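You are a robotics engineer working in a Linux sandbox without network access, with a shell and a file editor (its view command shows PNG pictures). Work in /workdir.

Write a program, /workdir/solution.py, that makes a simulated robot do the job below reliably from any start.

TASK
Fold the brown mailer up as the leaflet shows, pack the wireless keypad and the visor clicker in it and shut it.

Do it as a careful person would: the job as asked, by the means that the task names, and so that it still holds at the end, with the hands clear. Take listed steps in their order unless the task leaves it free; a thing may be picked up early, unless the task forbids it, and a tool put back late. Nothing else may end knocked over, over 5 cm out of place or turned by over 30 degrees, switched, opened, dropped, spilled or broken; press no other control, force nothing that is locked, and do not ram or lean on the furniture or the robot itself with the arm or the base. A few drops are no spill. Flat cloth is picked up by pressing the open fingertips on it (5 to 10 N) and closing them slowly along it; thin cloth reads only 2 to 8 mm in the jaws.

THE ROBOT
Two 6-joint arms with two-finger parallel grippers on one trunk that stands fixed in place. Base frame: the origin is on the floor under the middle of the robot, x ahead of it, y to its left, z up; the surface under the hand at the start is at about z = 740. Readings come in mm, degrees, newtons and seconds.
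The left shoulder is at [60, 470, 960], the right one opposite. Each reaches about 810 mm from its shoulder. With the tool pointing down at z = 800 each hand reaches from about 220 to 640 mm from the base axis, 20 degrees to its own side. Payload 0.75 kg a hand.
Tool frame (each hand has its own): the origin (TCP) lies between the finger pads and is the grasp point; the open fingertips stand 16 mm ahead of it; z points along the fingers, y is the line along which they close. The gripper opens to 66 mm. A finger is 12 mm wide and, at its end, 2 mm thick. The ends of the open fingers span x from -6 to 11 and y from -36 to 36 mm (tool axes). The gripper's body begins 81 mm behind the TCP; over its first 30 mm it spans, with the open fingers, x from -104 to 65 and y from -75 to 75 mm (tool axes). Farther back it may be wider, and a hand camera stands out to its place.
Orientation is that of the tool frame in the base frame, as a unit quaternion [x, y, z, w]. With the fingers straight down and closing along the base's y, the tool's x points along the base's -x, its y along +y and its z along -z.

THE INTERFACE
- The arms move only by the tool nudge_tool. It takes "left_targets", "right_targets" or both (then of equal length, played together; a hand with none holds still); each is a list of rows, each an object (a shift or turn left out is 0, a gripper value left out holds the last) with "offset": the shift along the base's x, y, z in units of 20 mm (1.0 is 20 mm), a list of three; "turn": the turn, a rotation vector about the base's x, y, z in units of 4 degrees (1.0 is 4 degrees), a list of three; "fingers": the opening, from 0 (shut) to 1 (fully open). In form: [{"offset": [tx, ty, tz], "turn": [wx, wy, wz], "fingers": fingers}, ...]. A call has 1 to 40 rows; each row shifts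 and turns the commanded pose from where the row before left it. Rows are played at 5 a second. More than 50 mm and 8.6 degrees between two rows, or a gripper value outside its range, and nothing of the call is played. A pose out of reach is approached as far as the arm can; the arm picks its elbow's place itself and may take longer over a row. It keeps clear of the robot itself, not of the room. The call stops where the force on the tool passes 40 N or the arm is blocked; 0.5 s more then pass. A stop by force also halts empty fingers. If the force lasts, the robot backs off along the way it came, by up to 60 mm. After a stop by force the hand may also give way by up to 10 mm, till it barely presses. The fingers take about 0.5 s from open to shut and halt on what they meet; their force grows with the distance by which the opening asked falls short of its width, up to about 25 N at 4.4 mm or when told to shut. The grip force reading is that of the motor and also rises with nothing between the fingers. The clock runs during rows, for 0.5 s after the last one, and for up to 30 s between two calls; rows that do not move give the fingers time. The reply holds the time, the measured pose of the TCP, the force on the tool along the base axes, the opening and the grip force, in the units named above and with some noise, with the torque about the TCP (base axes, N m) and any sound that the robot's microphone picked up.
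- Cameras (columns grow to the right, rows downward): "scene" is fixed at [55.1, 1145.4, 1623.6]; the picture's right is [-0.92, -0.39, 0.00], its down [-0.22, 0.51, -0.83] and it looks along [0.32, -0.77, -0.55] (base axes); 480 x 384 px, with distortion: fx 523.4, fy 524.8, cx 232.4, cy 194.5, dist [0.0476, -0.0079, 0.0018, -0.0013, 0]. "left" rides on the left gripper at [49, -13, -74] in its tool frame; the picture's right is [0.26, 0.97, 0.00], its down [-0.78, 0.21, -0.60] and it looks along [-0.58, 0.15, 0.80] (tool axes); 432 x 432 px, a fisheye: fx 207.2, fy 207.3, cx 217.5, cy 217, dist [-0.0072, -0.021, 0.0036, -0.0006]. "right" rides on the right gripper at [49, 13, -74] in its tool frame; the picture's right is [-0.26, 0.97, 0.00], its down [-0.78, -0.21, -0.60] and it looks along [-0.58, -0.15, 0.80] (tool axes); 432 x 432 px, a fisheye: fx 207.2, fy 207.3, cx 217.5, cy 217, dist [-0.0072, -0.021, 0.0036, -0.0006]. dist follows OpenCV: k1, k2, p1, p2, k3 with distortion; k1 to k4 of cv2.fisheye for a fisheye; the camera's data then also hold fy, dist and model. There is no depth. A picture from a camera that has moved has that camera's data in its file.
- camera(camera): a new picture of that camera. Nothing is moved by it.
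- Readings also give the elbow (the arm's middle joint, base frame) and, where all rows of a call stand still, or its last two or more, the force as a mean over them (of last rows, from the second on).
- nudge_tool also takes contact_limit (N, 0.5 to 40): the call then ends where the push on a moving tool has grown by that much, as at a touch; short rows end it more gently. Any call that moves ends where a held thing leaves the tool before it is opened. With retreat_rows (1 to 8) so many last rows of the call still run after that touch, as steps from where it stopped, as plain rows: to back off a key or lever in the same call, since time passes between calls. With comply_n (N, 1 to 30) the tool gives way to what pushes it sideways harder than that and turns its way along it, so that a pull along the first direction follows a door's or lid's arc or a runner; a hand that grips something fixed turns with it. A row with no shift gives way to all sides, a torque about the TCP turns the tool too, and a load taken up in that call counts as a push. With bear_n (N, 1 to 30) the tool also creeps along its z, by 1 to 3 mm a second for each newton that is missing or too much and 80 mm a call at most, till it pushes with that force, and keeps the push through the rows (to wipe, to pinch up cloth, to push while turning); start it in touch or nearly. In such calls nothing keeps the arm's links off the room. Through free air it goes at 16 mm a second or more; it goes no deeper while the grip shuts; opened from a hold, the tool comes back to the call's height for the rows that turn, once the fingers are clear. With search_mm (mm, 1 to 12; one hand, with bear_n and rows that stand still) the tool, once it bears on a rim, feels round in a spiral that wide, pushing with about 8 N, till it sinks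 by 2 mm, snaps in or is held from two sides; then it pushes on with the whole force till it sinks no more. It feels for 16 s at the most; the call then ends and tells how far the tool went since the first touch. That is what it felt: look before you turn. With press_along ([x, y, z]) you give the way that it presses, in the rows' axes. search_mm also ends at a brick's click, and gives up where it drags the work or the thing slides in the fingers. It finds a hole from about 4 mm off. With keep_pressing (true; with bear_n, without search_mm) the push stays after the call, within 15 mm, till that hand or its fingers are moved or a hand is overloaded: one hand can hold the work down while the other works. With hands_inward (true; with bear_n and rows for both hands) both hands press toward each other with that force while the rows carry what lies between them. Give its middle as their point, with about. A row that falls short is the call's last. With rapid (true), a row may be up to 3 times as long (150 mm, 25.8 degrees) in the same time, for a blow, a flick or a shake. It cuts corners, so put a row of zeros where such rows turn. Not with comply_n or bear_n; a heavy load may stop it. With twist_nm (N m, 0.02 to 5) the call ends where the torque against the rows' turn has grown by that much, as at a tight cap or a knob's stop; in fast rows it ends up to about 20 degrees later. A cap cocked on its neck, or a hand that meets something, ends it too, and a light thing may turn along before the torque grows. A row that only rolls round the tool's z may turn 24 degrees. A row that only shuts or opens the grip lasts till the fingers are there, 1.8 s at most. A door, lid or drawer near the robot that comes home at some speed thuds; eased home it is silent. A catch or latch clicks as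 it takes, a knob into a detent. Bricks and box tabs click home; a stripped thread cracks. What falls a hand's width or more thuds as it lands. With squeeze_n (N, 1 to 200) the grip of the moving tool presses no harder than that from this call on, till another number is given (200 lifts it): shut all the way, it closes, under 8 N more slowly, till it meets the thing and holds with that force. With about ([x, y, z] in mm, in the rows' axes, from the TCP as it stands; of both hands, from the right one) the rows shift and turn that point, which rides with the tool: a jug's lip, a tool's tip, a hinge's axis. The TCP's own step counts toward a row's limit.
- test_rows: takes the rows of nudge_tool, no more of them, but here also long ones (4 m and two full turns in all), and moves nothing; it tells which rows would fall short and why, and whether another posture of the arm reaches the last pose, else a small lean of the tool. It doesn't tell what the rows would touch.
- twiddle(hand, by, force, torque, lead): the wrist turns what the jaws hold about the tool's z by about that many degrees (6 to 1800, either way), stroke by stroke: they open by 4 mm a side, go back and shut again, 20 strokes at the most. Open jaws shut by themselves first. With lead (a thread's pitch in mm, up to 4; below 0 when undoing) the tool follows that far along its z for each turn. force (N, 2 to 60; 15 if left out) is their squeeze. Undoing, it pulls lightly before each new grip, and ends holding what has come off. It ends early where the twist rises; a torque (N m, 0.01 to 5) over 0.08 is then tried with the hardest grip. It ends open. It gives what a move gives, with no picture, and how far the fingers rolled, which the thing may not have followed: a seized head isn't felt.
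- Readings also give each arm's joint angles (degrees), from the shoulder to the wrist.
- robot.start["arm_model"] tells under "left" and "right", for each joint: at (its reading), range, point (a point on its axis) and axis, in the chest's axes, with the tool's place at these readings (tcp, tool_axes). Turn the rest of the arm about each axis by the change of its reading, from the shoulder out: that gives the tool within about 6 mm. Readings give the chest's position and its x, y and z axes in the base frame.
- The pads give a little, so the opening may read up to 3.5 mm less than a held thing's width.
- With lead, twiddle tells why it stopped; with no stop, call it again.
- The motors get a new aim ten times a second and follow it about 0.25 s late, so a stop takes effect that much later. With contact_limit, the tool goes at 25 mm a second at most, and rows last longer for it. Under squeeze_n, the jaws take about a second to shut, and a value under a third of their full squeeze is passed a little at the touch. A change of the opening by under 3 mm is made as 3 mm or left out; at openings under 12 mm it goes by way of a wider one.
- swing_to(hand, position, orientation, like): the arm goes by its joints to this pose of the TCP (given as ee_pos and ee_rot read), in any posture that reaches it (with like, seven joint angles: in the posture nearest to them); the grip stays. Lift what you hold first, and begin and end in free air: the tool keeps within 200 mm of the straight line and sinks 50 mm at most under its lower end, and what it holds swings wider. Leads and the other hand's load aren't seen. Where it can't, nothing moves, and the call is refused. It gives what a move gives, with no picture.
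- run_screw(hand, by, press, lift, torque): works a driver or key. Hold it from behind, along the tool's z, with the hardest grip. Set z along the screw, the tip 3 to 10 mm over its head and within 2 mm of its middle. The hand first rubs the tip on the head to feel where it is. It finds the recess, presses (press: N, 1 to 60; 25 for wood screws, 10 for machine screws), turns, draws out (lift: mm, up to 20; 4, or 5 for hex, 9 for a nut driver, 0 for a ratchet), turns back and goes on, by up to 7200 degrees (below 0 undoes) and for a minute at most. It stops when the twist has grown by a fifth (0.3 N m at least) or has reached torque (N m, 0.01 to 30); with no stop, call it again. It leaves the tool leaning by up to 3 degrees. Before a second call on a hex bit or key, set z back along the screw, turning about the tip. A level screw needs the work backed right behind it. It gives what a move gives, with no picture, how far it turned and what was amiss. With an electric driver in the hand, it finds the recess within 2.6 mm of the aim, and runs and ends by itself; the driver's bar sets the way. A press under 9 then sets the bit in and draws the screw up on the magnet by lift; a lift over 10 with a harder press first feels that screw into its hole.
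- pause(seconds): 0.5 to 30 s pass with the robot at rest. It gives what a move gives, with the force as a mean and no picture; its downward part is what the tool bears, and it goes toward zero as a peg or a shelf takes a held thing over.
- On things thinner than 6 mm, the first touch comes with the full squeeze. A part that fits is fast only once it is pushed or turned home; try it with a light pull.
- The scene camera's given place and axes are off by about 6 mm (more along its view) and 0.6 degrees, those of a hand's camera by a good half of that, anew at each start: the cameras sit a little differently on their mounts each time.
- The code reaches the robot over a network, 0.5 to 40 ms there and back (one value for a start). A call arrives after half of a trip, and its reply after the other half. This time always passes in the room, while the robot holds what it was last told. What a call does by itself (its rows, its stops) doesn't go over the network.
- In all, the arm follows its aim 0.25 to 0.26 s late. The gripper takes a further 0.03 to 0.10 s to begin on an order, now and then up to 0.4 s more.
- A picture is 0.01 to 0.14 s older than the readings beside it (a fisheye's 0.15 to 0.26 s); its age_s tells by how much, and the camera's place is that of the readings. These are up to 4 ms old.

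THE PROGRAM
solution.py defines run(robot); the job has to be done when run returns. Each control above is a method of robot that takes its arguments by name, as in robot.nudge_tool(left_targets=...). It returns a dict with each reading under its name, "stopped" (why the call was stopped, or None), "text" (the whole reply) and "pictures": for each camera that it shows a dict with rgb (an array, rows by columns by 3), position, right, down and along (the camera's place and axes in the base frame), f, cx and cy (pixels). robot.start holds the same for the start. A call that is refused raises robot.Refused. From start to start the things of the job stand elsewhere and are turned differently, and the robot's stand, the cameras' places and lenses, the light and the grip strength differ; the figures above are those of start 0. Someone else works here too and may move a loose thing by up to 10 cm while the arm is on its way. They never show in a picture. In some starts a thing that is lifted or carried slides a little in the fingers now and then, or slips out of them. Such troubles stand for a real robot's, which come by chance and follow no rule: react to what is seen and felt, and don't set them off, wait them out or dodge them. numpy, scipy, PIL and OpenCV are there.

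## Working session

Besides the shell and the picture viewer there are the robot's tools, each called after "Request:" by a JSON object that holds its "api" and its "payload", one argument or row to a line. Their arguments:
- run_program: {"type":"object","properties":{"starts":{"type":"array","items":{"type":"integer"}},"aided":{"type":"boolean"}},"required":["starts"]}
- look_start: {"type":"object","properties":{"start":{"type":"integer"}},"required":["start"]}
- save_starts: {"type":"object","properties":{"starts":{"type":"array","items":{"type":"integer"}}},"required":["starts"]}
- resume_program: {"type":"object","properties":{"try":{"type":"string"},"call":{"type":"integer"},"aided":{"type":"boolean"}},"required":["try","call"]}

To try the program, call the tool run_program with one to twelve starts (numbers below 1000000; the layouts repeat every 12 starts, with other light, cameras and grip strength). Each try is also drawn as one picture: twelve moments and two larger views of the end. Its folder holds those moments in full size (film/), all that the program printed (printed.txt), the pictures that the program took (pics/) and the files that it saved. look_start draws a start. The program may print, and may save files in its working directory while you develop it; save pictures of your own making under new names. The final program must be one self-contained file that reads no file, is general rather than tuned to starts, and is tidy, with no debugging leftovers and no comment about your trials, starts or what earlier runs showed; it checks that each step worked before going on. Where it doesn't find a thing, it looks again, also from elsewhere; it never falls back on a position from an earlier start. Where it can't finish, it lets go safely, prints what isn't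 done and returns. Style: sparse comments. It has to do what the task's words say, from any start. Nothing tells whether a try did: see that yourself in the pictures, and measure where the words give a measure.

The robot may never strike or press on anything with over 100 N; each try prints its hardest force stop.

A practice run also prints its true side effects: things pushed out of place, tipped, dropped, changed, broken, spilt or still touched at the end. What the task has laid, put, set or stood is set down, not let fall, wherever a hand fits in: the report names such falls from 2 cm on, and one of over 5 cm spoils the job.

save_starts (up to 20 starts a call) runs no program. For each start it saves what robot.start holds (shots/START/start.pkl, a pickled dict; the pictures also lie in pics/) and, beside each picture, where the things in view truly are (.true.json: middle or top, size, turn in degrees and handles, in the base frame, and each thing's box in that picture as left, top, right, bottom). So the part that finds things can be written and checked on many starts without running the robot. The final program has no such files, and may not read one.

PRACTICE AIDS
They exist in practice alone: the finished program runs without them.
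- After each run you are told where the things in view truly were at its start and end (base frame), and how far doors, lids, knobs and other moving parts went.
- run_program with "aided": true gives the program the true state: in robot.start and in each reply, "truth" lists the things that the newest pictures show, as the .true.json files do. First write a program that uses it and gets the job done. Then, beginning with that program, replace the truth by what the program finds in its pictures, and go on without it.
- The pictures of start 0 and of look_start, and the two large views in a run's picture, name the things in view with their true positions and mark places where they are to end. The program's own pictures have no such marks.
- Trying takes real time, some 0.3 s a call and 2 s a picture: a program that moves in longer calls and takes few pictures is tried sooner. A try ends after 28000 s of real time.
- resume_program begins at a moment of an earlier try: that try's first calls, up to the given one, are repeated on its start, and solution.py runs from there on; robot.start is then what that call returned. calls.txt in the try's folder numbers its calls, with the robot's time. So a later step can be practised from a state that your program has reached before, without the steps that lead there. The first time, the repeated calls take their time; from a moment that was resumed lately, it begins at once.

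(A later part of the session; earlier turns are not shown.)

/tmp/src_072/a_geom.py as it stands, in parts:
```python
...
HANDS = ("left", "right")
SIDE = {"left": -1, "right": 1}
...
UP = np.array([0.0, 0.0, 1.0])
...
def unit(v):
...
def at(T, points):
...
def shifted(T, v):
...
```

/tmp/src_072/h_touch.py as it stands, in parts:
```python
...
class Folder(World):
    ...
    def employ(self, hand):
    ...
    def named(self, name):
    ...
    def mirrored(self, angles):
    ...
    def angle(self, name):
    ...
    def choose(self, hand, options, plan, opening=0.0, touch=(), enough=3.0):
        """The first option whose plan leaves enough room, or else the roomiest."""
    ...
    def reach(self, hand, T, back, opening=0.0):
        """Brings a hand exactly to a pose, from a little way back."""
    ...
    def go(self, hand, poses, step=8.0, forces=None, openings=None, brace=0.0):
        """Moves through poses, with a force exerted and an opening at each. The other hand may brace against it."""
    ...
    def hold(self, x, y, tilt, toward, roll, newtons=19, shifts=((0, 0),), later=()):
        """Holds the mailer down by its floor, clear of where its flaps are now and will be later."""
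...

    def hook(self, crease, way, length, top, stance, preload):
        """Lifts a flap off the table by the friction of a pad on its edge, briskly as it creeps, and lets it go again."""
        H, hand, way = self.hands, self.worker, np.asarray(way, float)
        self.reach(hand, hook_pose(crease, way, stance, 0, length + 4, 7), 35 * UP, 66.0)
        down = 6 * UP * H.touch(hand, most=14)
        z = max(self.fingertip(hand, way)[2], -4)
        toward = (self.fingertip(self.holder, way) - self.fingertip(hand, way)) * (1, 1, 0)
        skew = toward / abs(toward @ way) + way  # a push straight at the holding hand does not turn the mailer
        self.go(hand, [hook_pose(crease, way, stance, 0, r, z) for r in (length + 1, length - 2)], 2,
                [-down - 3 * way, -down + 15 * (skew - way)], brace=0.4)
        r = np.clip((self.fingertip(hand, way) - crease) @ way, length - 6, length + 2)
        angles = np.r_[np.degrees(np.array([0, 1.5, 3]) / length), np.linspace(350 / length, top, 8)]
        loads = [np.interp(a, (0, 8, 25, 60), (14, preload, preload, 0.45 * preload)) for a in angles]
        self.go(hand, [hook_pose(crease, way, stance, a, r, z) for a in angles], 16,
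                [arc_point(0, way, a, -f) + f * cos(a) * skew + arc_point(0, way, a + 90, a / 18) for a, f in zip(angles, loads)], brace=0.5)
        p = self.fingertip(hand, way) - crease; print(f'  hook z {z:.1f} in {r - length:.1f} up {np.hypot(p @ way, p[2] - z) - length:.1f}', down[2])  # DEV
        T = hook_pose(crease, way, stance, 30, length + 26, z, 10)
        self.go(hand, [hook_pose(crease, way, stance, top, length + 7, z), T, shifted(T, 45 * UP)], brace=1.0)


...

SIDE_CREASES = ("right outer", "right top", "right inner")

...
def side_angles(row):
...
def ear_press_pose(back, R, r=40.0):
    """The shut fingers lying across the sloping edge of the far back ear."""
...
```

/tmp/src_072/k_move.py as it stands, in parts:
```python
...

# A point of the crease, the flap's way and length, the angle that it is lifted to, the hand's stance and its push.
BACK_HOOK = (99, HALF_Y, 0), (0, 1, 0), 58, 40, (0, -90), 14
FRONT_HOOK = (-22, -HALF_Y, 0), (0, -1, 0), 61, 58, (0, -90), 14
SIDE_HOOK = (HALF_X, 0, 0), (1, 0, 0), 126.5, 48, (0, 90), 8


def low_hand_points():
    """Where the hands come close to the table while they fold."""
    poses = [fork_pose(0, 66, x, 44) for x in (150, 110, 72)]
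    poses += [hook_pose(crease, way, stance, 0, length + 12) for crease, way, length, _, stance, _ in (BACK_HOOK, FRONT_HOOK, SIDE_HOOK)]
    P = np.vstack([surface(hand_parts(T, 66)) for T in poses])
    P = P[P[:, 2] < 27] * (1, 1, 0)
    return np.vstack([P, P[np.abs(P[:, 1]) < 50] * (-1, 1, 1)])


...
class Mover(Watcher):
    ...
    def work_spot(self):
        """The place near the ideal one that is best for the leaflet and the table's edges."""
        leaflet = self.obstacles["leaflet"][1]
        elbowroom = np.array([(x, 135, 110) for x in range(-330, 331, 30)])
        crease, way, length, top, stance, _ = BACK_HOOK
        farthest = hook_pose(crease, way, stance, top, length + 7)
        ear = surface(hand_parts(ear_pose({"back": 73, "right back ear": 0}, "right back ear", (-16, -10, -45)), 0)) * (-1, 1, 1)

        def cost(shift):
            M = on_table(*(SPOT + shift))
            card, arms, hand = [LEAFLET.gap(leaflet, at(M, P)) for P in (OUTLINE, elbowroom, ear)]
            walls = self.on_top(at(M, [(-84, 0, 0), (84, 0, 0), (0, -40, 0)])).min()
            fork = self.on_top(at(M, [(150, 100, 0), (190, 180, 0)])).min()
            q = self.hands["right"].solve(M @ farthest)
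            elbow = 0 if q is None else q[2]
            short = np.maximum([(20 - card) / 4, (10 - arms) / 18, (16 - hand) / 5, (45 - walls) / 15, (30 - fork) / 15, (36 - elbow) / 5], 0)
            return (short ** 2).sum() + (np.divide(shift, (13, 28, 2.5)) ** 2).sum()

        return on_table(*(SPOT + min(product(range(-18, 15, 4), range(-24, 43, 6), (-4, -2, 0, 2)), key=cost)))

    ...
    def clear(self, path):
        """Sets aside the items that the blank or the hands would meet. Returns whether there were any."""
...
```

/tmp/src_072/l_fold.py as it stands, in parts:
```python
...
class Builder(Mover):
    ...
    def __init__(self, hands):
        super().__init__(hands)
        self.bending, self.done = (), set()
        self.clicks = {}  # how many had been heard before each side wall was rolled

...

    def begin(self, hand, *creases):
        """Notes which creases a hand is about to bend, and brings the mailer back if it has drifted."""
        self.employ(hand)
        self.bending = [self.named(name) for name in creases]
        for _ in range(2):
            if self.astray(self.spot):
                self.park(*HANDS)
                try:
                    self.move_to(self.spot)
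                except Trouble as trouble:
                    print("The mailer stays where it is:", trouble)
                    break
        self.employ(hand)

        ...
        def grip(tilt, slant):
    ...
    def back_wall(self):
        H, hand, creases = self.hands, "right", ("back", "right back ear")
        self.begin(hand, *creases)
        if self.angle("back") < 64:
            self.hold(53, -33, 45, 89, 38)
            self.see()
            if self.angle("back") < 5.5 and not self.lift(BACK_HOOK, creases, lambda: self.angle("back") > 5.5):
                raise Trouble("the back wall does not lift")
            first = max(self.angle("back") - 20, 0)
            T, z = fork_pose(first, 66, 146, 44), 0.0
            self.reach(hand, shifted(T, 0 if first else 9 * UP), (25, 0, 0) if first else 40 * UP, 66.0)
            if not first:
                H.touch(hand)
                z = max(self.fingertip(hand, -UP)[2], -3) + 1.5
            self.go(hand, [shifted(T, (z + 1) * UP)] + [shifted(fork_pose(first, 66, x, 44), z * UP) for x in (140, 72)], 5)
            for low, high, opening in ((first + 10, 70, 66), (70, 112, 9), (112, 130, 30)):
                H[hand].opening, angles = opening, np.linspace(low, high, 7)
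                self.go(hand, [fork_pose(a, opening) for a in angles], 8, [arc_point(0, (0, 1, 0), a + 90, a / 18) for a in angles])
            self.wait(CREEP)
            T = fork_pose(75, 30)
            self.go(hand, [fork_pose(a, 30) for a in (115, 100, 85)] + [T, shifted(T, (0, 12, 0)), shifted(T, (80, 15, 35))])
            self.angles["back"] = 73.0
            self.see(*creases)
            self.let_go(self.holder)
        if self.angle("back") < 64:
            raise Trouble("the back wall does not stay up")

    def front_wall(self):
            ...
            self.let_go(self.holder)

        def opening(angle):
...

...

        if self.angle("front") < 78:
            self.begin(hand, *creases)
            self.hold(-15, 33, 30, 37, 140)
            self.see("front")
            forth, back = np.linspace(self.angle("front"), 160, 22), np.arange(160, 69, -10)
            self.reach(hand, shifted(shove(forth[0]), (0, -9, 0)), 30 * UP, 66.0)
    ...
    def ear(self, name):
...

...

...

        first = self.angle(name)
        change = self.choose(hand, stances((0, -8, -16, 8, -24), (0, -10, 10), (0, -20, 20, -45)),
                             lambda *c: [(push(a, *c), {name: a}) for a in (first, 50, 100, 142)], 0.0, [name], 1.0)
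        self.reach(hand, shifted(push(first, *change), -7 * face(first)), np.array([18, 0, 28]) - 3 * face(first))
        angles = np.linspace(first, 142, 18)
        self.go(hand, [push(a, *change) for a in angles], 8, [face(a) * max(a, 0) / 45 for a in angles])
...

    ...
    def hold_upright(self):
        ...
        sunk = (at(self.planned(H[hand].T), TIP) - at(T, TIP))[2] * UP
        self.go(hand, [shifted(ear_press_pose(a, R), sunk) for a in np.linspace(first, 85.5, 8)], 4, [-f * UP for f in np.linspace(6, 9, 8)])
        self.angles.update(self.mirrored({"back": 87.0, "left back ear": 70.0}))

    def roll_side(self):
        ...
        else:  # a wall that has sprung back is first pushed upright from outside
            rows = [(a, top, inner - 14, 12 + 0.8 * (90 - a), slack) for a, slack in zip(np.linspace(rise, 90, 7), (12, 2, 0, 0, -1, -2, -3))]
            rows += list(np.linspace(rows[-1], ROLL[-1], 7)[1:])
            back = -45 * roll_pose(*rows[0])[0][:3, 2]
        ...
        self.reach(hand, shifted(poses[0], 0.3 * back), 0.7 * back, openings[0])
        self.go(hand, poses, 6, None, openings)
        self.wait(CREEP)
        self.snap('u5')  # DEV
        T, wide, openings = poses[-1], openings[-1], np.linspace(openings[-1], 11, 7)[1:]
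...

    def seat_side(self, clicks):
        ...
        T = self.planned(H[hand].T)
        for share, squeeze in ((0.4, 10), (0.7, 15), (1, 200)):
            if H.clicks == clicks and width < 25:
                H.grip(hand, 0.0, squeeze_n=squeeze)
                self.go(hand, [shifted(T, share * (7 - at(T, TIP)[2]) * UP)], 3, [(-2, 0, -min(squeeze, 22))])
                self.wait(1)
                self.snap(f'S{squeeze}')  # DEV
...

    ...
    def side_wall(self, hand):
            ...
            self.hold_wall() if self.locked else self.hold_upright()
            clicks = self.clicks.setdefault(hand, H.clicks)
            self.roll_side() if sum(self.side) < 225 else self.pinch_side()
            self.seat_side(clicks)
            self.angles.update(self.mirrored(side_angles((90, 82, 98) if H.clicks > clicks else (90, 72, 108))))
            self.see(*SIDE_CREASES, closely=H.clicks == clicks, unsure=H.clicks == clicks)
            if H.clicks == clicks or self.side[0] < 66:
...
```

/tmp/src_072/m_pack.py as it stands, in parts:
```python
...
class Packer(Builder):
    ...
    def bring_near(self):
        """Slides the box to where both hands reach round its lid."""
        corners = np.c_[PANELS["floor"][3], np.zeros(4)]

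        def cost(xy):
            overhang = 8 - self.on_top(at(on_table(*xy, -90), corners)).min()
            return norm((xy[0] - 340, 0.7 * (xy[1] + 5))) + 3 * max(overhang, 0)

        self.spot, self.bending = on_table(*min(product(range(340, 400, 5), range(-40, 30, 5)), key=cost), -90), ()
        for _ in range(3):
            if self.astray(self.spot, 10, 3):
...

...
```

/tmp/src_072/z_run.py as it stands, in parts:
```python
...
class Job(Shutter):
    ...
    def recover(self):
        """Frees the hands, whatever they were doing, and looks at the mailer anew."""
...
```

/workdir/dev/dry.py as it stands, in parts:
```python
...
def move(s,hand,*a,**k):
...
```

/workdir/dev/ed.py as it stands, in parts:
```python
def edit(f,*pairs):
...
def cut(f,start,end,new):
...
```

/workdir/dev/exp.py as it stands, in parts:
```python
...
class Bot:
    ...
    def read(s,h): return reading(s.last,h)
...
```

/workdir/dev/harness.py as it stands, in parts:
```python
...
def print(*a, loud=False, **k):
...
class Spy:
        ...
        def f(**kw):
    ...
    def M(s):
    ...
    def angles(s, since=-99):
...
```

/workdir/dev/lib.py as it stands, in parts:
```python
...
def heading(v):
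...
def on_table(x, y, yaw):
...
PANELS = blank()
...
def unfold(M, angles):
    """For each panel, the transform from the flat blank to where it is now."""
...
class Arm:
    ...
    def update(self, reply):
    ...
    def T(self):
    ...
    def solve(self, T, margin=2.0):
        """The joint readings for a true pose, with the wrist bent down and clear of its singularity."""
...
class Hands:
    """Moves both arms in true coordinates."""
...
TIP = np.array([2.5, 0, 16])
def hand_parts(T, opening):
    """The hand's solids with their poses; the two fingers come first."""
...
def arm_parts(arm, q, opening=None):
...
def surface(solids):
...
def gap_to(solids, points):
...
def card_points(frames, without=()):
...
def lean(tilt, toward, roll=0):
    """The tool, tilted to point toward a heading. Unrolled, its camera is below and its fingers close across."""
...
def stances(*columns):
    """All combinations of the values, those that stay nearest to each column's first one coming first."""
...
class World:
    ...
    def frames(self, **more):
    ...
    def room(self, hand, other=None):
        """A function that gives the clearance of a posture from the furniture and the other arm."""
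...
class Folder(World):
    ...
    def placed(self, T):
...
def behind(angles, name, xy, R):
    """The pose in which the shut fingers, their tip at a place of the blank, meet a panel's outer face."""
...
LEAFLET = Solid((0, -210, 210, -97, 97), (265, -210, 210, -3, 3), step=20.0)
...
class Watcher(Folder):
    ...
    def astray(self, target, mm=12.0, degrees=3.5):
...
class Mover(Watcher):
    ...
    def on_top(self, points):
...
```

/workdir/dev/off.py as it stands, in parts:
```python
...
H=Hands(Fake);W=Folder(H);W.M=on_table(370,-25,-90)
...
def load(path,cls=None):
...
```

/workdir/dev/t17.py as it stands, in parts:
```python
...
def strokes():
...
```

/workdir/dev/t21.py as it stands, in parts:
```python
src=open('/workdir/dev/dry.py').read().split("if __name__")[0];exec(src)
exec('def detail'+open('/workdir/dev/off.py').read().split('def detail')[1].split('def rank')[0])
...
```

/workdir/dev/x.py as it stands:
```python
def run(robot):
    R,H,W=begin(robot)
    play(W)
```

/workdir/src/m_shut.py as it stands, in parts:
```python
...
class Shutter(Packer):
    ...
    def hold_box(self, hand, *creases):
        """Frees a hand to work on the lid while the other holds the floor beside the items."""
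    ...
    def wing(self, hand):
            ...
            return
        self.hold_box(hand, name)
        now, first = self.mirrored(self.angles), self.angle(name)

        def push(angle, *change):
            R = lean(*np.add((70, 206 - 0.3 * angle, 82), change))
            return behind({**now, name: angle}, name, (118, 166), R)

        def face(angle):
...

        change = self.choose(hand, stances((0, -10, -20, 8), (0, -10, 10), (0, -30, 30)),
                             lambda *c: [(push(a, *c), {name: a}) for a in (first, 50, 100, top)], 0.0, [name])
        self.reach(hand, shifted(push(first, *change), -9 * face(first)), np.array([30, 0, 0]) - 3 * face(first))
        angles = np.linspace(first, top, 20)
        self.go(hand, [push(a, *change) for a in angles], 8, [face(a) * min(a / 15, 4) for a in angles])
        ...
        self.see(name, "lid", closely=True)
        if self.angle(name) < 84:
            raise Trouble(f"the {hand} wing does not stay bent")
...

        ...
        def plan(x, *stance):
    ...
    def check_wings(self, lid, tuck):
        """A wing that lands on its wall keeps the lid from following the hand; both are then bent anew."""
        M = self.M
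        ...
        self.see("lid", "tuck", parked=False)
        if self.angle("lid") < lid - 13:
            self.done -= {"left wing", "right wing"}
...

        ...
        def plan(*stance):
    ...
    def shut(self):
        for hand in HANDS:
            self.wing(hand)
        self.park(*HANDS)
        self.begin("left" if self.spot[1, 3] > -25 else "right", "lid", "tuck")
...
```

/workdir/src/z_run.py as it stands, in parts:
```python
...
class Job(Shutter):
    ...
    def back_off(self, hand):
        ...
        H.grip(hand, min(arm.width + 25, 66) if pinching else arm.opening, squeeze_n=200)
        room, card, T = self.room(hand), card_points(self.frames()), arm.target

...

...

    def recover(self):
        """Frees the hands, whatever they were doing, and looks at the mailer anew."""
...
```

```bash
cd /workdir && cat dev/dry.py; cat dev/ed.py; sed -n 150,172p src/k_move.py; grep -n "^def stances" -A8 src/*.py; head -20 src/a_geom.py
```

```text
# dry run with perfect kinematics: python3 dev/dry.py RUN START [first last] [-r]
import sys;sys.path.insert(0,'/workdir/dev')
exec(open('/workdir/dev/lib.py').read());exec(open('/workdir/dev/harness.py').read())
import glob
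class Bot:
    Refused=type('Refused',(Exception,),{})
    def __init__(s,C): s.T={h:forward(h,PARK) for h in HANDS};s.w={h:66. for h in HANDS};s.t=0;s.n=0;s.pics=0;s.thick=0;s.start=s.reply()
    def reply(s):
        r={'time':s.t,'text':'','stopped':None};s.n+=1
        for h in HANDS:
            q=postures(h,s.T[h])
            if not q: builtins.print('   !! commanded out of reach',h,s.T[h][:3,3]);q=[s.q[h]]
            s.__dict__.setdefault('q',{})[h]=q[0]
            r.update({h+'_ee_pos':s.T[h][:3,3],h+'_ee_rot':Rotation.from_matrix(s.T[h][:3,:3]).as_quat(),h+'_joint angles':np.insert(q[0],2,0),h+'_grip_width':max(s.w[h],s.thick),h+'_ft_force':[0,0,0]})
        return r
    def nudge_tool(s,**k):
        for h in HANDS:
            for row in k.get(h+'_targets',[]):
                assert norm(row.get('offset',0))*20<=50 and norm(row.get('turn',0))*4<=8.6 and 0<=row.get('fingers',0)<=1,row
                s.T[h]=pose(s.T[h][:3,3]+20*np.array(row.get('offset',(0,0,0))),turn(4*np.array(row.get('turn',(0,0,0))))@s.T[h][:3,:3]);s.w[h]=66*row.get('fingers',s.w[h]/66)
        s.t+=.5+.2*max(len(k.get(h+'_targets',[])) for h in HANDS);return s.reply()
    def swing_to(s,hand,position,orientation,like): s.T[hand]=pose(position,Rotation.from_quat(orientation).as_matrix());return s.reply()
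    def pause(s,seconds): s.t+=seconds;return s.reply()
Arm.lead=lambda s,q,way: forward(s.hand,q)
Hands.touch=lambda s,*a,**k: True
_grip=Hands.grip
def grip(s,hand,o,**k):
    c=sys._getframe(1).f_code.co_name;loc=sys._getframe(1).f_locals;w=_grip(s,hand,o,**k)
    if o==0 and c in('pick','carry'): s[hand].width=w=ITEMS[loc['name']][0][0]-1.5
    if o==0 and c=='move_to': w=9
    if c=='seat_side': s.clicks+=2
    return w
Hands.grip=grip
_move=Hands.move
def move(s,hand,*a,**k):
    w=s[hand].width;_move(s,hand,*a,**k)
    if sys._getframe(1).f_code.co_name=='pick': s[hand].width=w
Hands.move=move
def look(s,c): s.robot.pics+=1;return None
Hands.look=look
weigh=lambda *a: None
fit_mailer=lambda views,priors,spread: (priors[0],.8)
def find_item(name,views,around=None,radius=150,raised=0.):
    if raised:
        x,y=W.fake.setdefault(name,[(PACKING[name][0],8),(PACKING[name][0],-25)] if name=='clicker' else [(6,20),(6,27)]).pop(0) if W.fake.get(name,1) else (6,27)
        return np.r_[at(W.M,(x,y,0))[:2],0]
    T=W.obstacles[name][1];return np.r_[T[:2,3],heading(T[:,0])]
class Dry(Job):
    fake={}
    def snap(s,*a): pass
    def failed(s,e): print('   ^',[f.name for f in traceback.extract_tb(e.__traceback__)][1:])
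    def see_blank(s): s.hands.robot.pics+=4
    def hook(s,crease,way,*a):
        super().hook(crease,way,*a);s.angles[s.named({(0,1):'back',(0,-1):'front',(1,0):'right outer'}[tuple(way[:2])])]={1:8,-1:25,0:20}[way[1]]
def dry(run,start,first=1,last=99,recover=False,tweak=None):
    global W,H,R
    f=min(glob.glob(f'/workdir/runs/{run:03d}_start{start}/m/*.pkl'),key=lambda f:int(f.split('/')[-1][:-4]));C=pickle.load(open(f,'rb'))
    R=Bot(C);H=Hands(R);W=Dry(H);W.fake={};W.M,W.table=C['world']['M'],C['world']['table'];W.obstacles={k:(BLOCKS.get(k,ROUND_LEAFLET),T) for k,T in C['obstacles'].items()}
    for g in sorted(glob.glob(os.path.dirname(f)+'/*.pkl'),key=lambda f:int(f.split('/')[-1][:-4]))[1:3]:
        for k,T in pickle.load(open(g,'rb'))['obstacles'].items(): W.obstacles.setdefault(k,(BLOCKS.get(k),T))
    for h in HANDS: H[h].error=C['arms'][h]['error'];H[h].goal=H[h].q
    for k,step in enumerate(W.steps()):
        if first<=k<=last:
            if tweak: tweak(k)
            t=time.process_time();ok=W.attempt(*step);print(f'-- {k} {step[0]} ok={ok} t={R.t:.0f} calls={R.n} pics={R.pics} cpu={time.process_time()-t:.1f}')
            if not ok: break
            if recover: W.recover()
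if __name__=='__main__':
    for st in sys.argv[2].split(','): print('=====',st);dry(int(sys.argv[1]),st,recover='-r' in sys.argv)

def edit(f,*pairs):
    s=open('/workdir/src/'+f).read()
    for a,b in pairs:
        assert s.count(a)==1,(f,a,s.count(a))
        s=s.replace(a,b)
    open('/workdir/src/'+f,'w').write(s)
def cut(f,start,end,new):
    s=open('/workdir/src/'+f).read();i=s.index(start);j=s.index(end,i) if end else len(s)
    open('/workdir/src/'+f,'w').write(s[:i]+new+s[j:])

    def grips(self, name, place, hand, shapes):
        """The ways in which a hand can take an item that lies at a place."""
        arm, room, card = self.hands[hand], self.room(hand), card_points(self.frames())
        for shape in shapes:
            T = place @ grip_pose(name, *shape)
            q, above = arm.solve(T, 5), arm.solve(shifted(T, 65 * UP), 4)
            if q is not None and above is not None and q[2] > 20:
                parts = arm_parts(arm, q, 66)
                if min(room(parts), gap_to(parts[2:], card), gap_to(parts[:2], card)) > 3:
                    yield shape

    def pick(self, name, hand, shapes):
        """Lifts an item off the table. Returns the shape of the grip."""
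        H, width = self.hands, ITEMS[name][0][0]
        for _ in range(8):
            place = self.whereabouts(name)
            del self.obstacles[name]
            shape = next(self.grips(name, place, hand, shapes), None)
            self.obstacles[name] = BLOCKS[name], place
            if shape is None:
                self.draw_near(name, hand)
                continue
src/f_shape.py:81:def stances(*columns):
src/f_shape.py-82-    """All combinations of the values, those that stay nearest to each column's first one coming first."""
src/f_shape.py-83-    return [values for _, values in sorted((sum(i for i, _ in row), tuple(v for _, v in row))
src/f_shape.py-84-                                           for row in product(*map(enumerate, columns)))]
src/f_shape.py-85-
src/f_shape.py-86-
src/f_shape.py-87-def tip_at(point, R, tip=TIP):
src/f_shape.py-88-    return pose(point - R @ tip, R)
src/f_shape.py-89-
import re
from itertools import product

import cv2
import numpy as np
from numpy.linalg import inv, norm
from scipy.ndimage import gaussian_filter, map_coordinates
from scipy.optimize import least_squares, minimize
from scipy.spatial import ConvexHull
from scipy.spatial.transform import Rotation

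TABLE = 740.0
HANDS = ("left", "right")
SIDE = {"left": -1, "right": 1}
OTHER = {"left": "right", "right": "left"}
UP = np.array([0.0, 0.0, 1.0])


class Trouble(Exception):
    """A step that could not be done."""
```

```bash
cd /workdir && cat > /tmp/e.py <<'E'
exec(open('dev/ed.py').read())
edit('a_geom.py',("import re\nfrom itertools","import re\nfrom collections import Counter\nfrom itertools"))
edit('h_touch.py',('''    def hook(self, crease, way, length, top, stance, preload):
        """Lifts a flap off the table by the friction of a pad on its edge, briskly as it creeps, and lets it go again."""''',
'''    def hook(self, crease, way, length, top, stance, preload, pace):
        """Lifts a flap off the table by the friction of a pad on its edge, and lets it go again."""'''),
("for a in angles], 16,\n","for a in angles], pace,\n"))
edit('k_move.py',("the hand's stance and its push.","the hand's stance, push and pace."),
("40, (0, -90), 14\n","40, (0, -90), 14, 6\n"),("58, (0, -90), 14\n","58, (0, -90), 14, 6\n"),("48, (0, 90), 8\n","48, (0, 90), 8, 16\n"),
("length, _, stance, _ in (BACK","length, _, stance, *_ in (BACK"),("top, stance, _ = BACK_HOOK","top, stance, *_ = BACK_HOOK"))
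edit('l_fold.py',
('''        self.bending, self.done = (), set()
''','''        self.bending, self.done, self.strokes = (), set(), Counter()
'''),
('''    def begin(self, hand, *creases):
        """Notes which creases a hand is about to bend, and brings the mailer back if it has drifted."""
        self.employ(hand)
        self.bending = [self.named(name) for name in creases]
        for _ in range(2):
            if self.astray(self.spot):''','''    def stays(self, name, good, least):
        """Whether a crease keeps enough of its bend; less will do once it has had three strokes."""
        return self.angle(name) >= (good if self.strokes[self.named(name)] < 3 else least)

    def begin(self, hand, *creases):
        """Notes which creases a hand is about to bend, and brings the mailer back if it has drifted."""
        self.employ(hand)
        self.bending = [self.named(name) for name in creases]
        for _ in range(2):
            if self.astray(self.spot) and self.angle("lid") < 13:'''),
('''        if self.angle("back") < 64:
            self.hold(53, -33, 45, 89, 38)''','''        if not self.stays("back", 70, 60):
            self.hold(55, -30, 43, 70, 0)'''),
('''            first = max(self.angle("back") - 20, 0)
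''','''            self.strokes["back"] += 1
            first = max(self.angle("back") - 20, 0)
'''),
('''        if self.angle("back") < 64:
            raise''','''        if not self.stays("back", 70, 60):
            raise'''),
('''        if self.angle("front") < 78:
            self.begin''','''        if not self.stays("front", 88, 76):
            self.begin'''),
('''            forth, back = np.linspace(self.angle("front"), 160, 22)''','''            self.strokes["front"] += 1
            forth, back = np.linspace(max(self.angle("front"), 20), 160, 22)'''),
('''        if self.angle("front") < 78:
            raise''','''        if not self.stays("front", 88, 76):
            raise'''),
('''        first = self.angle(name)
        change = self.choose(hand, stances((0, -8, -16, 8, -24), (0, -10, 10), (0, -20, 20, -45)),
                             lambda *c: [(push(a, *c), {name: a}) for a in (first, 50, 100, 142)], 0.0, [name], 1.0)
        self.reach(hand, shifted(push(first, *change), -7 * face(first)), np.array([18, 0, 28]) - 3 * face(first))
''','''        def plan(*change):
            return [(shifted(push(first, *change), back - 7 * face(first)), {})] + [(push(a, *change), {name: a}) for a in (first, 50, 100, 142)]

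        first = self.angle(name)
        back = np.array([18, 0, 28]) - 3 * face(first)
        change = self.choose(hand, stances((0, -8, -16, 8, -24), (0, -10, 10), (0, -20, 20, -45)), plan, 0.0, [name], 1.0)
        self.reach(hand, shifted(push(first, *change), -7 * face(first)), back)
'''),
('''        self.go(hand, [shifted(ear_press_pose(a, R), sunk) for a in np.linspace(first, 85.5, 8)], 4, [-f * UP for f in np.linspace(6, 9, 8)])''',
'''        forces = np.linspace(6, 9 + 2.5 * min(self.strokes[self.worker + " inner"], 2), 8)
        self.go(hand, [shifted(ear_press_pose(a, R), sunk) for a in np.linspace(first, 85.5, 8)], 4, [-f * UP for f in forces])'''),
('''            rows = [(a, top, inner - 14, 12 + 0.8 * (90 - a), slack) for a, slack in zip(np.linspace(rise, 90, 7), (12, 2, 0, 0, -1, -2, -3))]
''','''            rows = [(a, top, inner - 14, 12 + 0.45 * (90 - a), slack) for a, slack in zip(np.linspace(rise, 90, 7), (12, 2, 0, 0, -1, -2, -3))]
'''),
('''        self.go(hand, poses, 6, None, openings)
''','''        self.go(hand, poses, 6, None, openings)
        self.angles.update(self.mirrored(side_angles((90, 72, 108))))
'''),
('''        for share, squeeze in ((0.4, 10), (0.7, 15), (1, 200)):
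            if H.clicks == clicks and width < 25:
                H.grip(hand, 0.0, squeeze_n=squeeze)
                self.go(hand, [shifted(T, share * (7 - at(T, TIP)[2]) * UP)], 3, [(-2, 0, -min(squeeze, 22))])
''','''        for share, squeeze in ((0.4, 10), (0.7, 15), (0.7, 200)):
            if H.clicks == clicks and width < 25:
                H.grip(hand, 0.0, squeeze_n=squeeze)
                self.go(hand, [shifted(T, share * (7 - at(T, TIP)[2]) * UP)], 3, [(-2, 0, -min(squeeze, 17))])
'''),
('''            clicks = self.clicks.setdefault(hand, H.clicks)
''','''            self.strokes[hand + " inner"] += 1
            clicks = self.clicks.setdefault(hand, H.clicks)
'''),
('''            self.angles.update(self.mirrored(side_angles((90, 82, 98) if H.clicks > clicks else (90, 72, 108))))
''','''            if H.clicks > clicks:
                self.angles.update(self.mirrored(side_angles((90, 82, 98))))
'''))
edit('m_shut.py',
('''        self.hold_box(hand, name)
''','''        self.hold_box(hand, name)
        self.strokes[hand + " wing"] += 1
'''),
('''        if self.angle(name) < 84:''','''        if not self.stays(name, 84, 70):'''),
('''        """A wing that lands on its wall keeps the lid from following the hand; both are then bent anew."""''',
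'''        """A wing that lands on its wall stops the lid, and the box gives way instead; both are then bent anew."""'''),
('''        if self.angle("lid") < lid - 13:''','''        if self.angle("lid") < 30 and self.astray(M, 10, 4):'''),
('''        for hand in HANDS:
            self.wing(hand)
''','''        for hand in HANDS if self.angle("lid") < 14 else ():
            self.wing(hand)
'''))
cut('z_run.py','        room, card, T = self.room(hand)','    def recover(self)','''        room, card, T, length = self.room(hand), card_points(self.frames()), arm.target, 70 if pinching else 50

        def gap(way):
            path = [arm.solve(shifted(T, share * length * way)) for share in (0.25, 0.5, 0.75, 1)]
            return -np.inf if any(q is None for q in path) else sum(min(room(p), gap_to(p, card)) for p in (arm_parts(arm, q) for q in path))

        mixes = ((0, 1, 0), (1, 1, 0), (1, 0, 0), (1, 1, 1), (0.3, 0, 1))[:2 if pinching else None]
        way = max((unit(a * UP - b * T[:3, 2] + c * SIDE[hand] * self.M[:3, 0]) for a, b, c in mixes), key=gap)
        if gap(way) > -np.inf:
            H.move(hand, shifted(T, length * way), 8)

''')
E
python3 /tmp/e.py && python3 dev/mk.py dev/x.py && python3 - <<'E'
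s=open('/workdir/dev/dry.py').read()
if 'NEAR' not in s:
    s=s.replace("def dry(run","""_run=Hands.run
NEAR={}
def run_(s,paths,*a,**k):
    for h,path in paths.items():
        for q in path[::2]+path[-1:]:
            P=surface(arm_parts(s[h],q));g=LEAFLET.gap(W.obstacles['leaflet'][1],P)
            if g<10:
                key='>'.join(f.name for f in traceback.extract_stack()[-5:-1] if f.name not in('attempt','dry'));NEAR[key]=min(NEAR.get(key,99),round(g))
    _run(s,paths,*a,**k)
Hands.run=run_
def dry(run""").replace("            if not ok: break","            if NEAR: print('   NEAR',NEAR);NEAR.clear()\n            if not ok: break")
    open('/workdir/dev/dry.py','w').write(s)
E
(timeout 550 python3 dev/dry.py 72 84,85,86,87,88,89 > /tmp/d1.txt 2>&1 &  timeout 550 python3 dev/dry.py 72 90,91,92,93,94,95 > /tmp/d2.txt 2>&1; wait); cat /tmp/d1.txt /tmp/d2.txt | grep -v "^-- .*ok=True\|^slide\|slid \|^spot\|hook z\|packed\|tuck grip\|^aside" | cut -c1-200
```

```text
===== 84
  choose left (0, -10, 0) 1.1
  choose left ((6, -3), 30, 4, 193) 3.7
  choose right (-45, 63, -30, 45) 3.6
===== 85
  choose left (0, -10, 0) 1.1
  choose left (42, 25, 0) 13.5
draw clicker [-173.9  -46.6    0. ]
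  choose right (-18, 0, 0) 14.4
draw keypad [40.  0.  0.]
  choose left ((6, -3), 30, 4, 193) 3.7
  choose left (-45, 63, -18, 45) 2.8
===== 86
  choose left (0, -10, 0) 1.1
draw clicker [-84.9  84.9   0. ]
  choose left ((6, -3), 30, 4, 193) 3.7
  choose left (-45, 63, -18, 45) 2.8
===== 87
   NEAR {'back_wall>go': 7}
  choose left (0, -10, 0) 1.1
draw clicker [-70.7  70.7   0. ]
  choose left ((6, -3), 30, 4, 193) 3.7
  choose left (-45, 63, -30, 45) 3.6
===== 88
  choose left (0, -10, 0) 1.1
  choose left ((6, -3), 30, 4, 193) 3.7
  choose right (-35, 72, -30, -45) 3.4
===== 89
  choose left (0, -10, 0) 1.1
  choose left ((6, -3), 30, 4, 193) 3.7
  choose right (-35, 72, -30, -45) 3.4
===== 90
  choose left (0, -10, 0) 1.1
  choose left ((6, -3), 30, 4, 193) 3.7
  choose right (-35, 72, -30, -45) 3.4
===== 91
  choose left (0, -10, 0) 1.1
  choose left ((6, -3), 30, 4, 193) 3.7
  choose right (-35, 72, -30, -45) 3.4
===== 92
  choose left (0, -10, 0) 1.1
  choose left ((6, -3), 30, 4, 193) 3.7
  choose right (-35, 72, -30, -45) 3.4
===== 93
  choose left (0, -10, 0) 1.1
  choose left ((6, -3), 30, 4, 193) 3.7
  choose right (-35, 72, -30, -45) 3.4
===== 94
  choose left (0, -10, 0) 1.1
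draw clicker [-30.  52.   0.]
  choose left ((6, -3), 30, 4, 193) 3.7
  choose left (-45, 63, -18, 45) 2.8
===== 95
  choose left (-16, 0, -20) 2.2
  choose left (0, -10, 0) 1.1
   NEAR {'reach>move>move>follow': 6, 'side_wall>raise_side>go': 8, 'side_wall>curl_side>reach>travel': 9}
  choose left (-20, -10, 0) 9.1
   NEAR {'wing>reach>travel': -2, 'reach>move>move>follow': 1}
  choose left ((6, -3), 30, 4, 193) 3.7
  choose right (-45, 63, -30, 45) 3.6
```

```bash
cd /workdir && cat > /tmp/e.py <<'E'
exec(open('dev/ed.py').read())
edit('m_shut.py',
('''        change = self.choose(hand, stances((0, -10, -20, 8), (0, -10, 10), (0, -30, 30)),
                             lambda *c: [(push(a, *c), {name: a}) for a in (first, 50, 100, top)], 0.0, [name])
        self.reach(hand, shifted(push(first, *change), -9 * face(first)), np.array([30, 0, 0]) - 3 * face(first))
''','''        def plan(*change):
            return [(shifted(push(first, *change), back - 9 * face(first)), {})] + [(push(a, *change), {name: a}) for a in (first, 50, 100, top)]

        back = np.array([30, 0, 0]) - 3 * face(first)
        change = self.choose(hand, stances((0, -10, -20, 8), (0, -10, 10, 20), (0, -30, 30)), plan, 0.0, [name])
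        self.reach(hand, shifted(push(first, *change), -9 * face(first)), back)
'''))
E
python3 /tmp/e.py && python3 dev/mk.py dev/x.py && timeout 550 python3 dev/dry.py 72 95,88 | grep -v "^slide\|slid \|^spot\|hook z\|packed\|tuck grip\|^aside" | cut -c1-200
```

```text
===== 95
-- 1 bring the mailer within reach ok=True t=67 calls=41 pics=21 cpu=6.0
-- 2 raise the back wall ok=True t=134 calls=67 pics=27 cpu=0.8
-- 3 raise the front wall ok=True t=221 calls=98 pics=35 cpu=1.0
  choose left (-16, 0, -20) 2.2
-- 4 turn the left ears in ok=True t=287 calls=123 pics=41 cpu=3.8
-- 5 turn the right ears in ok=True t=361 calls=152 pics=47 cpu=0.8
-- 6 roll the right side wall in ok=True t=530 calls=220 pics=59 cpu=1.6
  choose left (0, -10, 0) 1.1
-- 7 roll the left side wall in ok=True t=752 calls=313 pics=75 cpu=2.3
   NEAR {'reach>move>move>follow': 6, 'side_wall>raise_side>go': 8, 'side_wall>curl_side>reach>travel': 9}
-- 8 bring the box near ok=True t=782 calls=326 pics=77 cpu=0.3
-- 9 pack the clicker ok=True t=837 calls=354 pics=86 cpu=0.5
-- 10 pack the keypad ok=True t=892 calls=382 pics=95 cpu=1.4
  choose left (-20, -10, -30) -5.6
-- 11 fold the left wing ok=True t=948 calls=401 pics=100 cpu=1.4
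   NEAR {'wing>reach>travel': 2, 'reach>move>move>follow': 5}
  choose left ((6, -3), 30, 4, 193) 3.7
-- 12 fold the tuck ok=True t=1010 calls=425 pics=104 cpu=1.3
-- 13 fold the right wing ok=True t=1044 calls=437 pics=107 cpu=0.5
  choose right (-45, 63, -30, 45) 3.6
-- 14 shut the lid ok=True t=1145 calls=493 pics=114 cpu=6.3
===== 88
-- 1 bring the mailer within reach ok=True t=69 calls=41 pics=21 cpu=5.1
-- 2 raise the back wall ok=True t=136 calls=67 pics=27 cpu=0.8
-- 3 raise the front wall ok=True t=224 calls=98 pics=35 cpu=0.9
-- 4 turn the left ears in ok=True t=289 calls=123 pics=41 cpu=0.7
-- 5 turn the right ears in ok=True t=362 calls=152 pics=47 cpu=0.8
-- 6 roll the right side wall in ok=True t=529 calls=220 pics=59 cpu=1.6
  choose left (0, -10, 0) 1.1
-- 7 roll the left side wall in ok=True t=750 calls=313 pics=75 cpu=2.1
-- 8 bring the box near ok=True t=780 calls=326 pics=77 cpu=0.3
-- 9 pack the clicker ok=True t=833 calls=354 pics=86 cpu=0.6
-- 10 pack the keypad ok=True t=888 calls=382 pics=95 cpu=1.2
-- 11 fold the left wing ok=True t=944 calls=401 pics=100 cpu=0.8
  choose left ((6, -3), 30, 4, 193) 3.7
-- 12 fold the tuck ok=True t=1006 calls=425 pics=104 cpu=1.1
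-- 13 fold the right wing ok=True t=1040 calls=437 pics=107 cpu=0.5
  choose right (-35, 72, -30, -45) 3.4
-- 14 shut the lid ok=True t=1138 calls=493 pics=114 cpu=5.8
```

```bash
cd /workdir && cat > /tmp/o4.py <<'E'
exec(open('/workdir/dev/off.py').read())
import glob
for st in (95,87,91,84):
    d=f'/workdir/runs/072_start{st}/m/';ms=sorted(int(f.split('/')[-1][:-4]) for f in glob.glob(d+'*.pkl'))
    W=load(d+'%d.pkl'%ms[3]);W.employ('left');L=W.obstacles['leaflet'][1];print(st,L[:2,3],heading(L[:,0]))
    now={'back':90};name='right wing'
    for xy in ((340,-5),(340,-20),(340,-35),(325,-20)):
        W.M=on_table(*xy,-90);o=[]
        for ch in ((0,0,0),(-10,0,0),(-20,0,0),(-20,-10,0)):
            T=behind({**now,name:0},name,(118,166),lean(*np.add((70,206,82),ch)));face=unfold(np.eye(4),now)[name][:3,2]
            o.append([round(LEAFLET.gap(L,surface(arm_parts(H['left'],H['left'].solve(W.placed(shifted(T,b))),0)))) for b in (-12*face+(30,0,0),-9*face)])
        print('  ',xy,o)
E
timeout 300 python3 /tmp/o4.py 2>&1 | grep -v "^/workdir"
```

```text
95 [504. 444.] -73.5
   (340, -5) [[-35, -35], [-21, -20], [-5, 6], [0, 17]]
   (340, -20) [[-35, -32], [-21, -15], [-1, 10], [8, 29]]
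   (340, -35) [[-34, -34], [-20, -11], [3, 14], [18, 30]]
   (325, -20) [[-34, -24], [-13, -2], [13, 24], [15, 30]]
87 [796. -80.] -136.5
   (340, -5) [[30, 30], [30, 30], [30, 30], [30, 30]]
   (340, -20) [[30, 30], [30, 30], [30, 30], [30, 30]]
   (340, -35) [[30, 30], [30, 30], [30, 30], [30, 30]]
   (325, -20) [[30, 30], [30, 30], [30, 30], [30, 30]]
91 [672. 372.] -90.0
   (340, -5) [[30, 30], [30, 30], [30, 30], [30, 30]]
   (340, -20) [[30, 30], [30, 30], [30, 30], [30, 30]]
   (340, -35) [[30, 30], [30, 30], [30, 30], [30, 30]]
   (325, -20) [[30, 30], [30, 30], [30, 30], [30, 30]]
84 [660. 364.] -90.0
   (340, -5) [[29, 30], [30, 30], [30, 30], [30, 30]]
   (340, -20) [[29, 30], [30, 30], [30, 30], [30, 30]]
   (340, -35) [[29, 30], [30, 30], [30, 30], [30, 30]]
   (325, -20) [[30, 30], [30, 30], [30, 30], [30, 30]]
```

```bash
cd /workdir && cat > /tmp/e.py <<'E'
exec(open('dev/ed.py').read())
edit('m_shut.py',
('''            R = lean(*np.add((70, 206 - 0.3 * angle, 82), change))
            return behind({**now, name: angle}, name, (118, 166), R)
''','''            return wing_pose({**now, name: angle}, change)
'''),("(0, -10, 10, 20)","(0, -10, 10)"))
edit('h_touch.py',('''SIDE_CREASES = (''','''def wing_pose(angles, change):
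    return behind(angles, "right wing", (118, 166), lean(*np.add((70, 206 - 0.3 * angles["right wing"], 82), change)))


SIDE_CREASES = ('''))
edit('m_pack.py',('''        corners = np.c_[PANELS["floor"][3], np.zeros(4)]

        def cost(xy):
            overhang = 8 - self.on_top(at(on_table(*xy, -90), corners)).min()
            return norm((xy[0] - 340, 0.7 * (xy[1] + 5))) + 3 * max(overhang, 0)
''','''        corners = np.c_[PANELS["floor"][3], np.zeros(4)]
        hand = surface(hand_parts(shifted(wing_pose({"back": 90, "right wing": 0}, (-20, -10, 0)), (30, 12, 0)), 0)) * (-1, 1, 1)

        def cost(xy):
            M = on_table(*xy, -90)
            short = 8 - self.on_top(at(M, corners)).min(), 20 - LEAFLET.gap(self.obstacles["leaflet"][1], at(M, hand))
            return norm((xy[0] - 340, 0.7 * (xy[1] + 5))) + 3 * np.maximum(short, 0).sum()
'''))
E
python3 /tmp/e.py && python3 dev/mk.py dev/x.py && timeout 550 python3 dev/dry.py 72 95 -r | grep -v "^slide\|slid \|^spot\|hook z\|packed\|tuck grip\|^aside" | cut -c1-200 | tail -16; python3 dev/mk.py dev/x.py
```

```text
  choose left (0, -10, 0) 1.1
-- 7 roll the left side wall in ok=True t=820 calls=342 pics=107 cpu=2.3
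   NEAR {'reach>move>move>follow': 6, 'side_wall>raise_side>go': 8, 'side_wall>curl_side>reach>travel': 9}
-- 8 bring the box near ok=True t=856 calls=357 pics=114 cpu=0.3
-- 9 pack the clicker ok=True t=918 calls=387 pics=128 cpu=0.5
-- 10 pack the keypad ok=True t=984 calls=420 pics=142 cpu=1.2
  choose left (-20, 0, -30) -0.1
-- 11 fold the left wing ok=True t=1048 calls=443 pics=152 cpu=1.1
   NEAR {'wing>reach>travel': 8}
  choose left ((6, -3), 30, 4, 193) 3.7
-- 12 fold the tuck ok=True t=1117 calls=469 pics=161 cpu=1.0
  choose left ((6, -3), 30, 4, 193) 3.7
-- 13 fold the right wing ok=True t=1183 calls=493 pics=171 cpu=5.9
  choose left (-45, 63, -18, 45) 2.8
-- 14 shut the lid ok=True t=1293 calls=552 pics=183 cpu=2.8
   NEAR {'shut>back_up>reach>travel': 3, 'reach>move>move>follow': 6, 'shut>go': 4}
```

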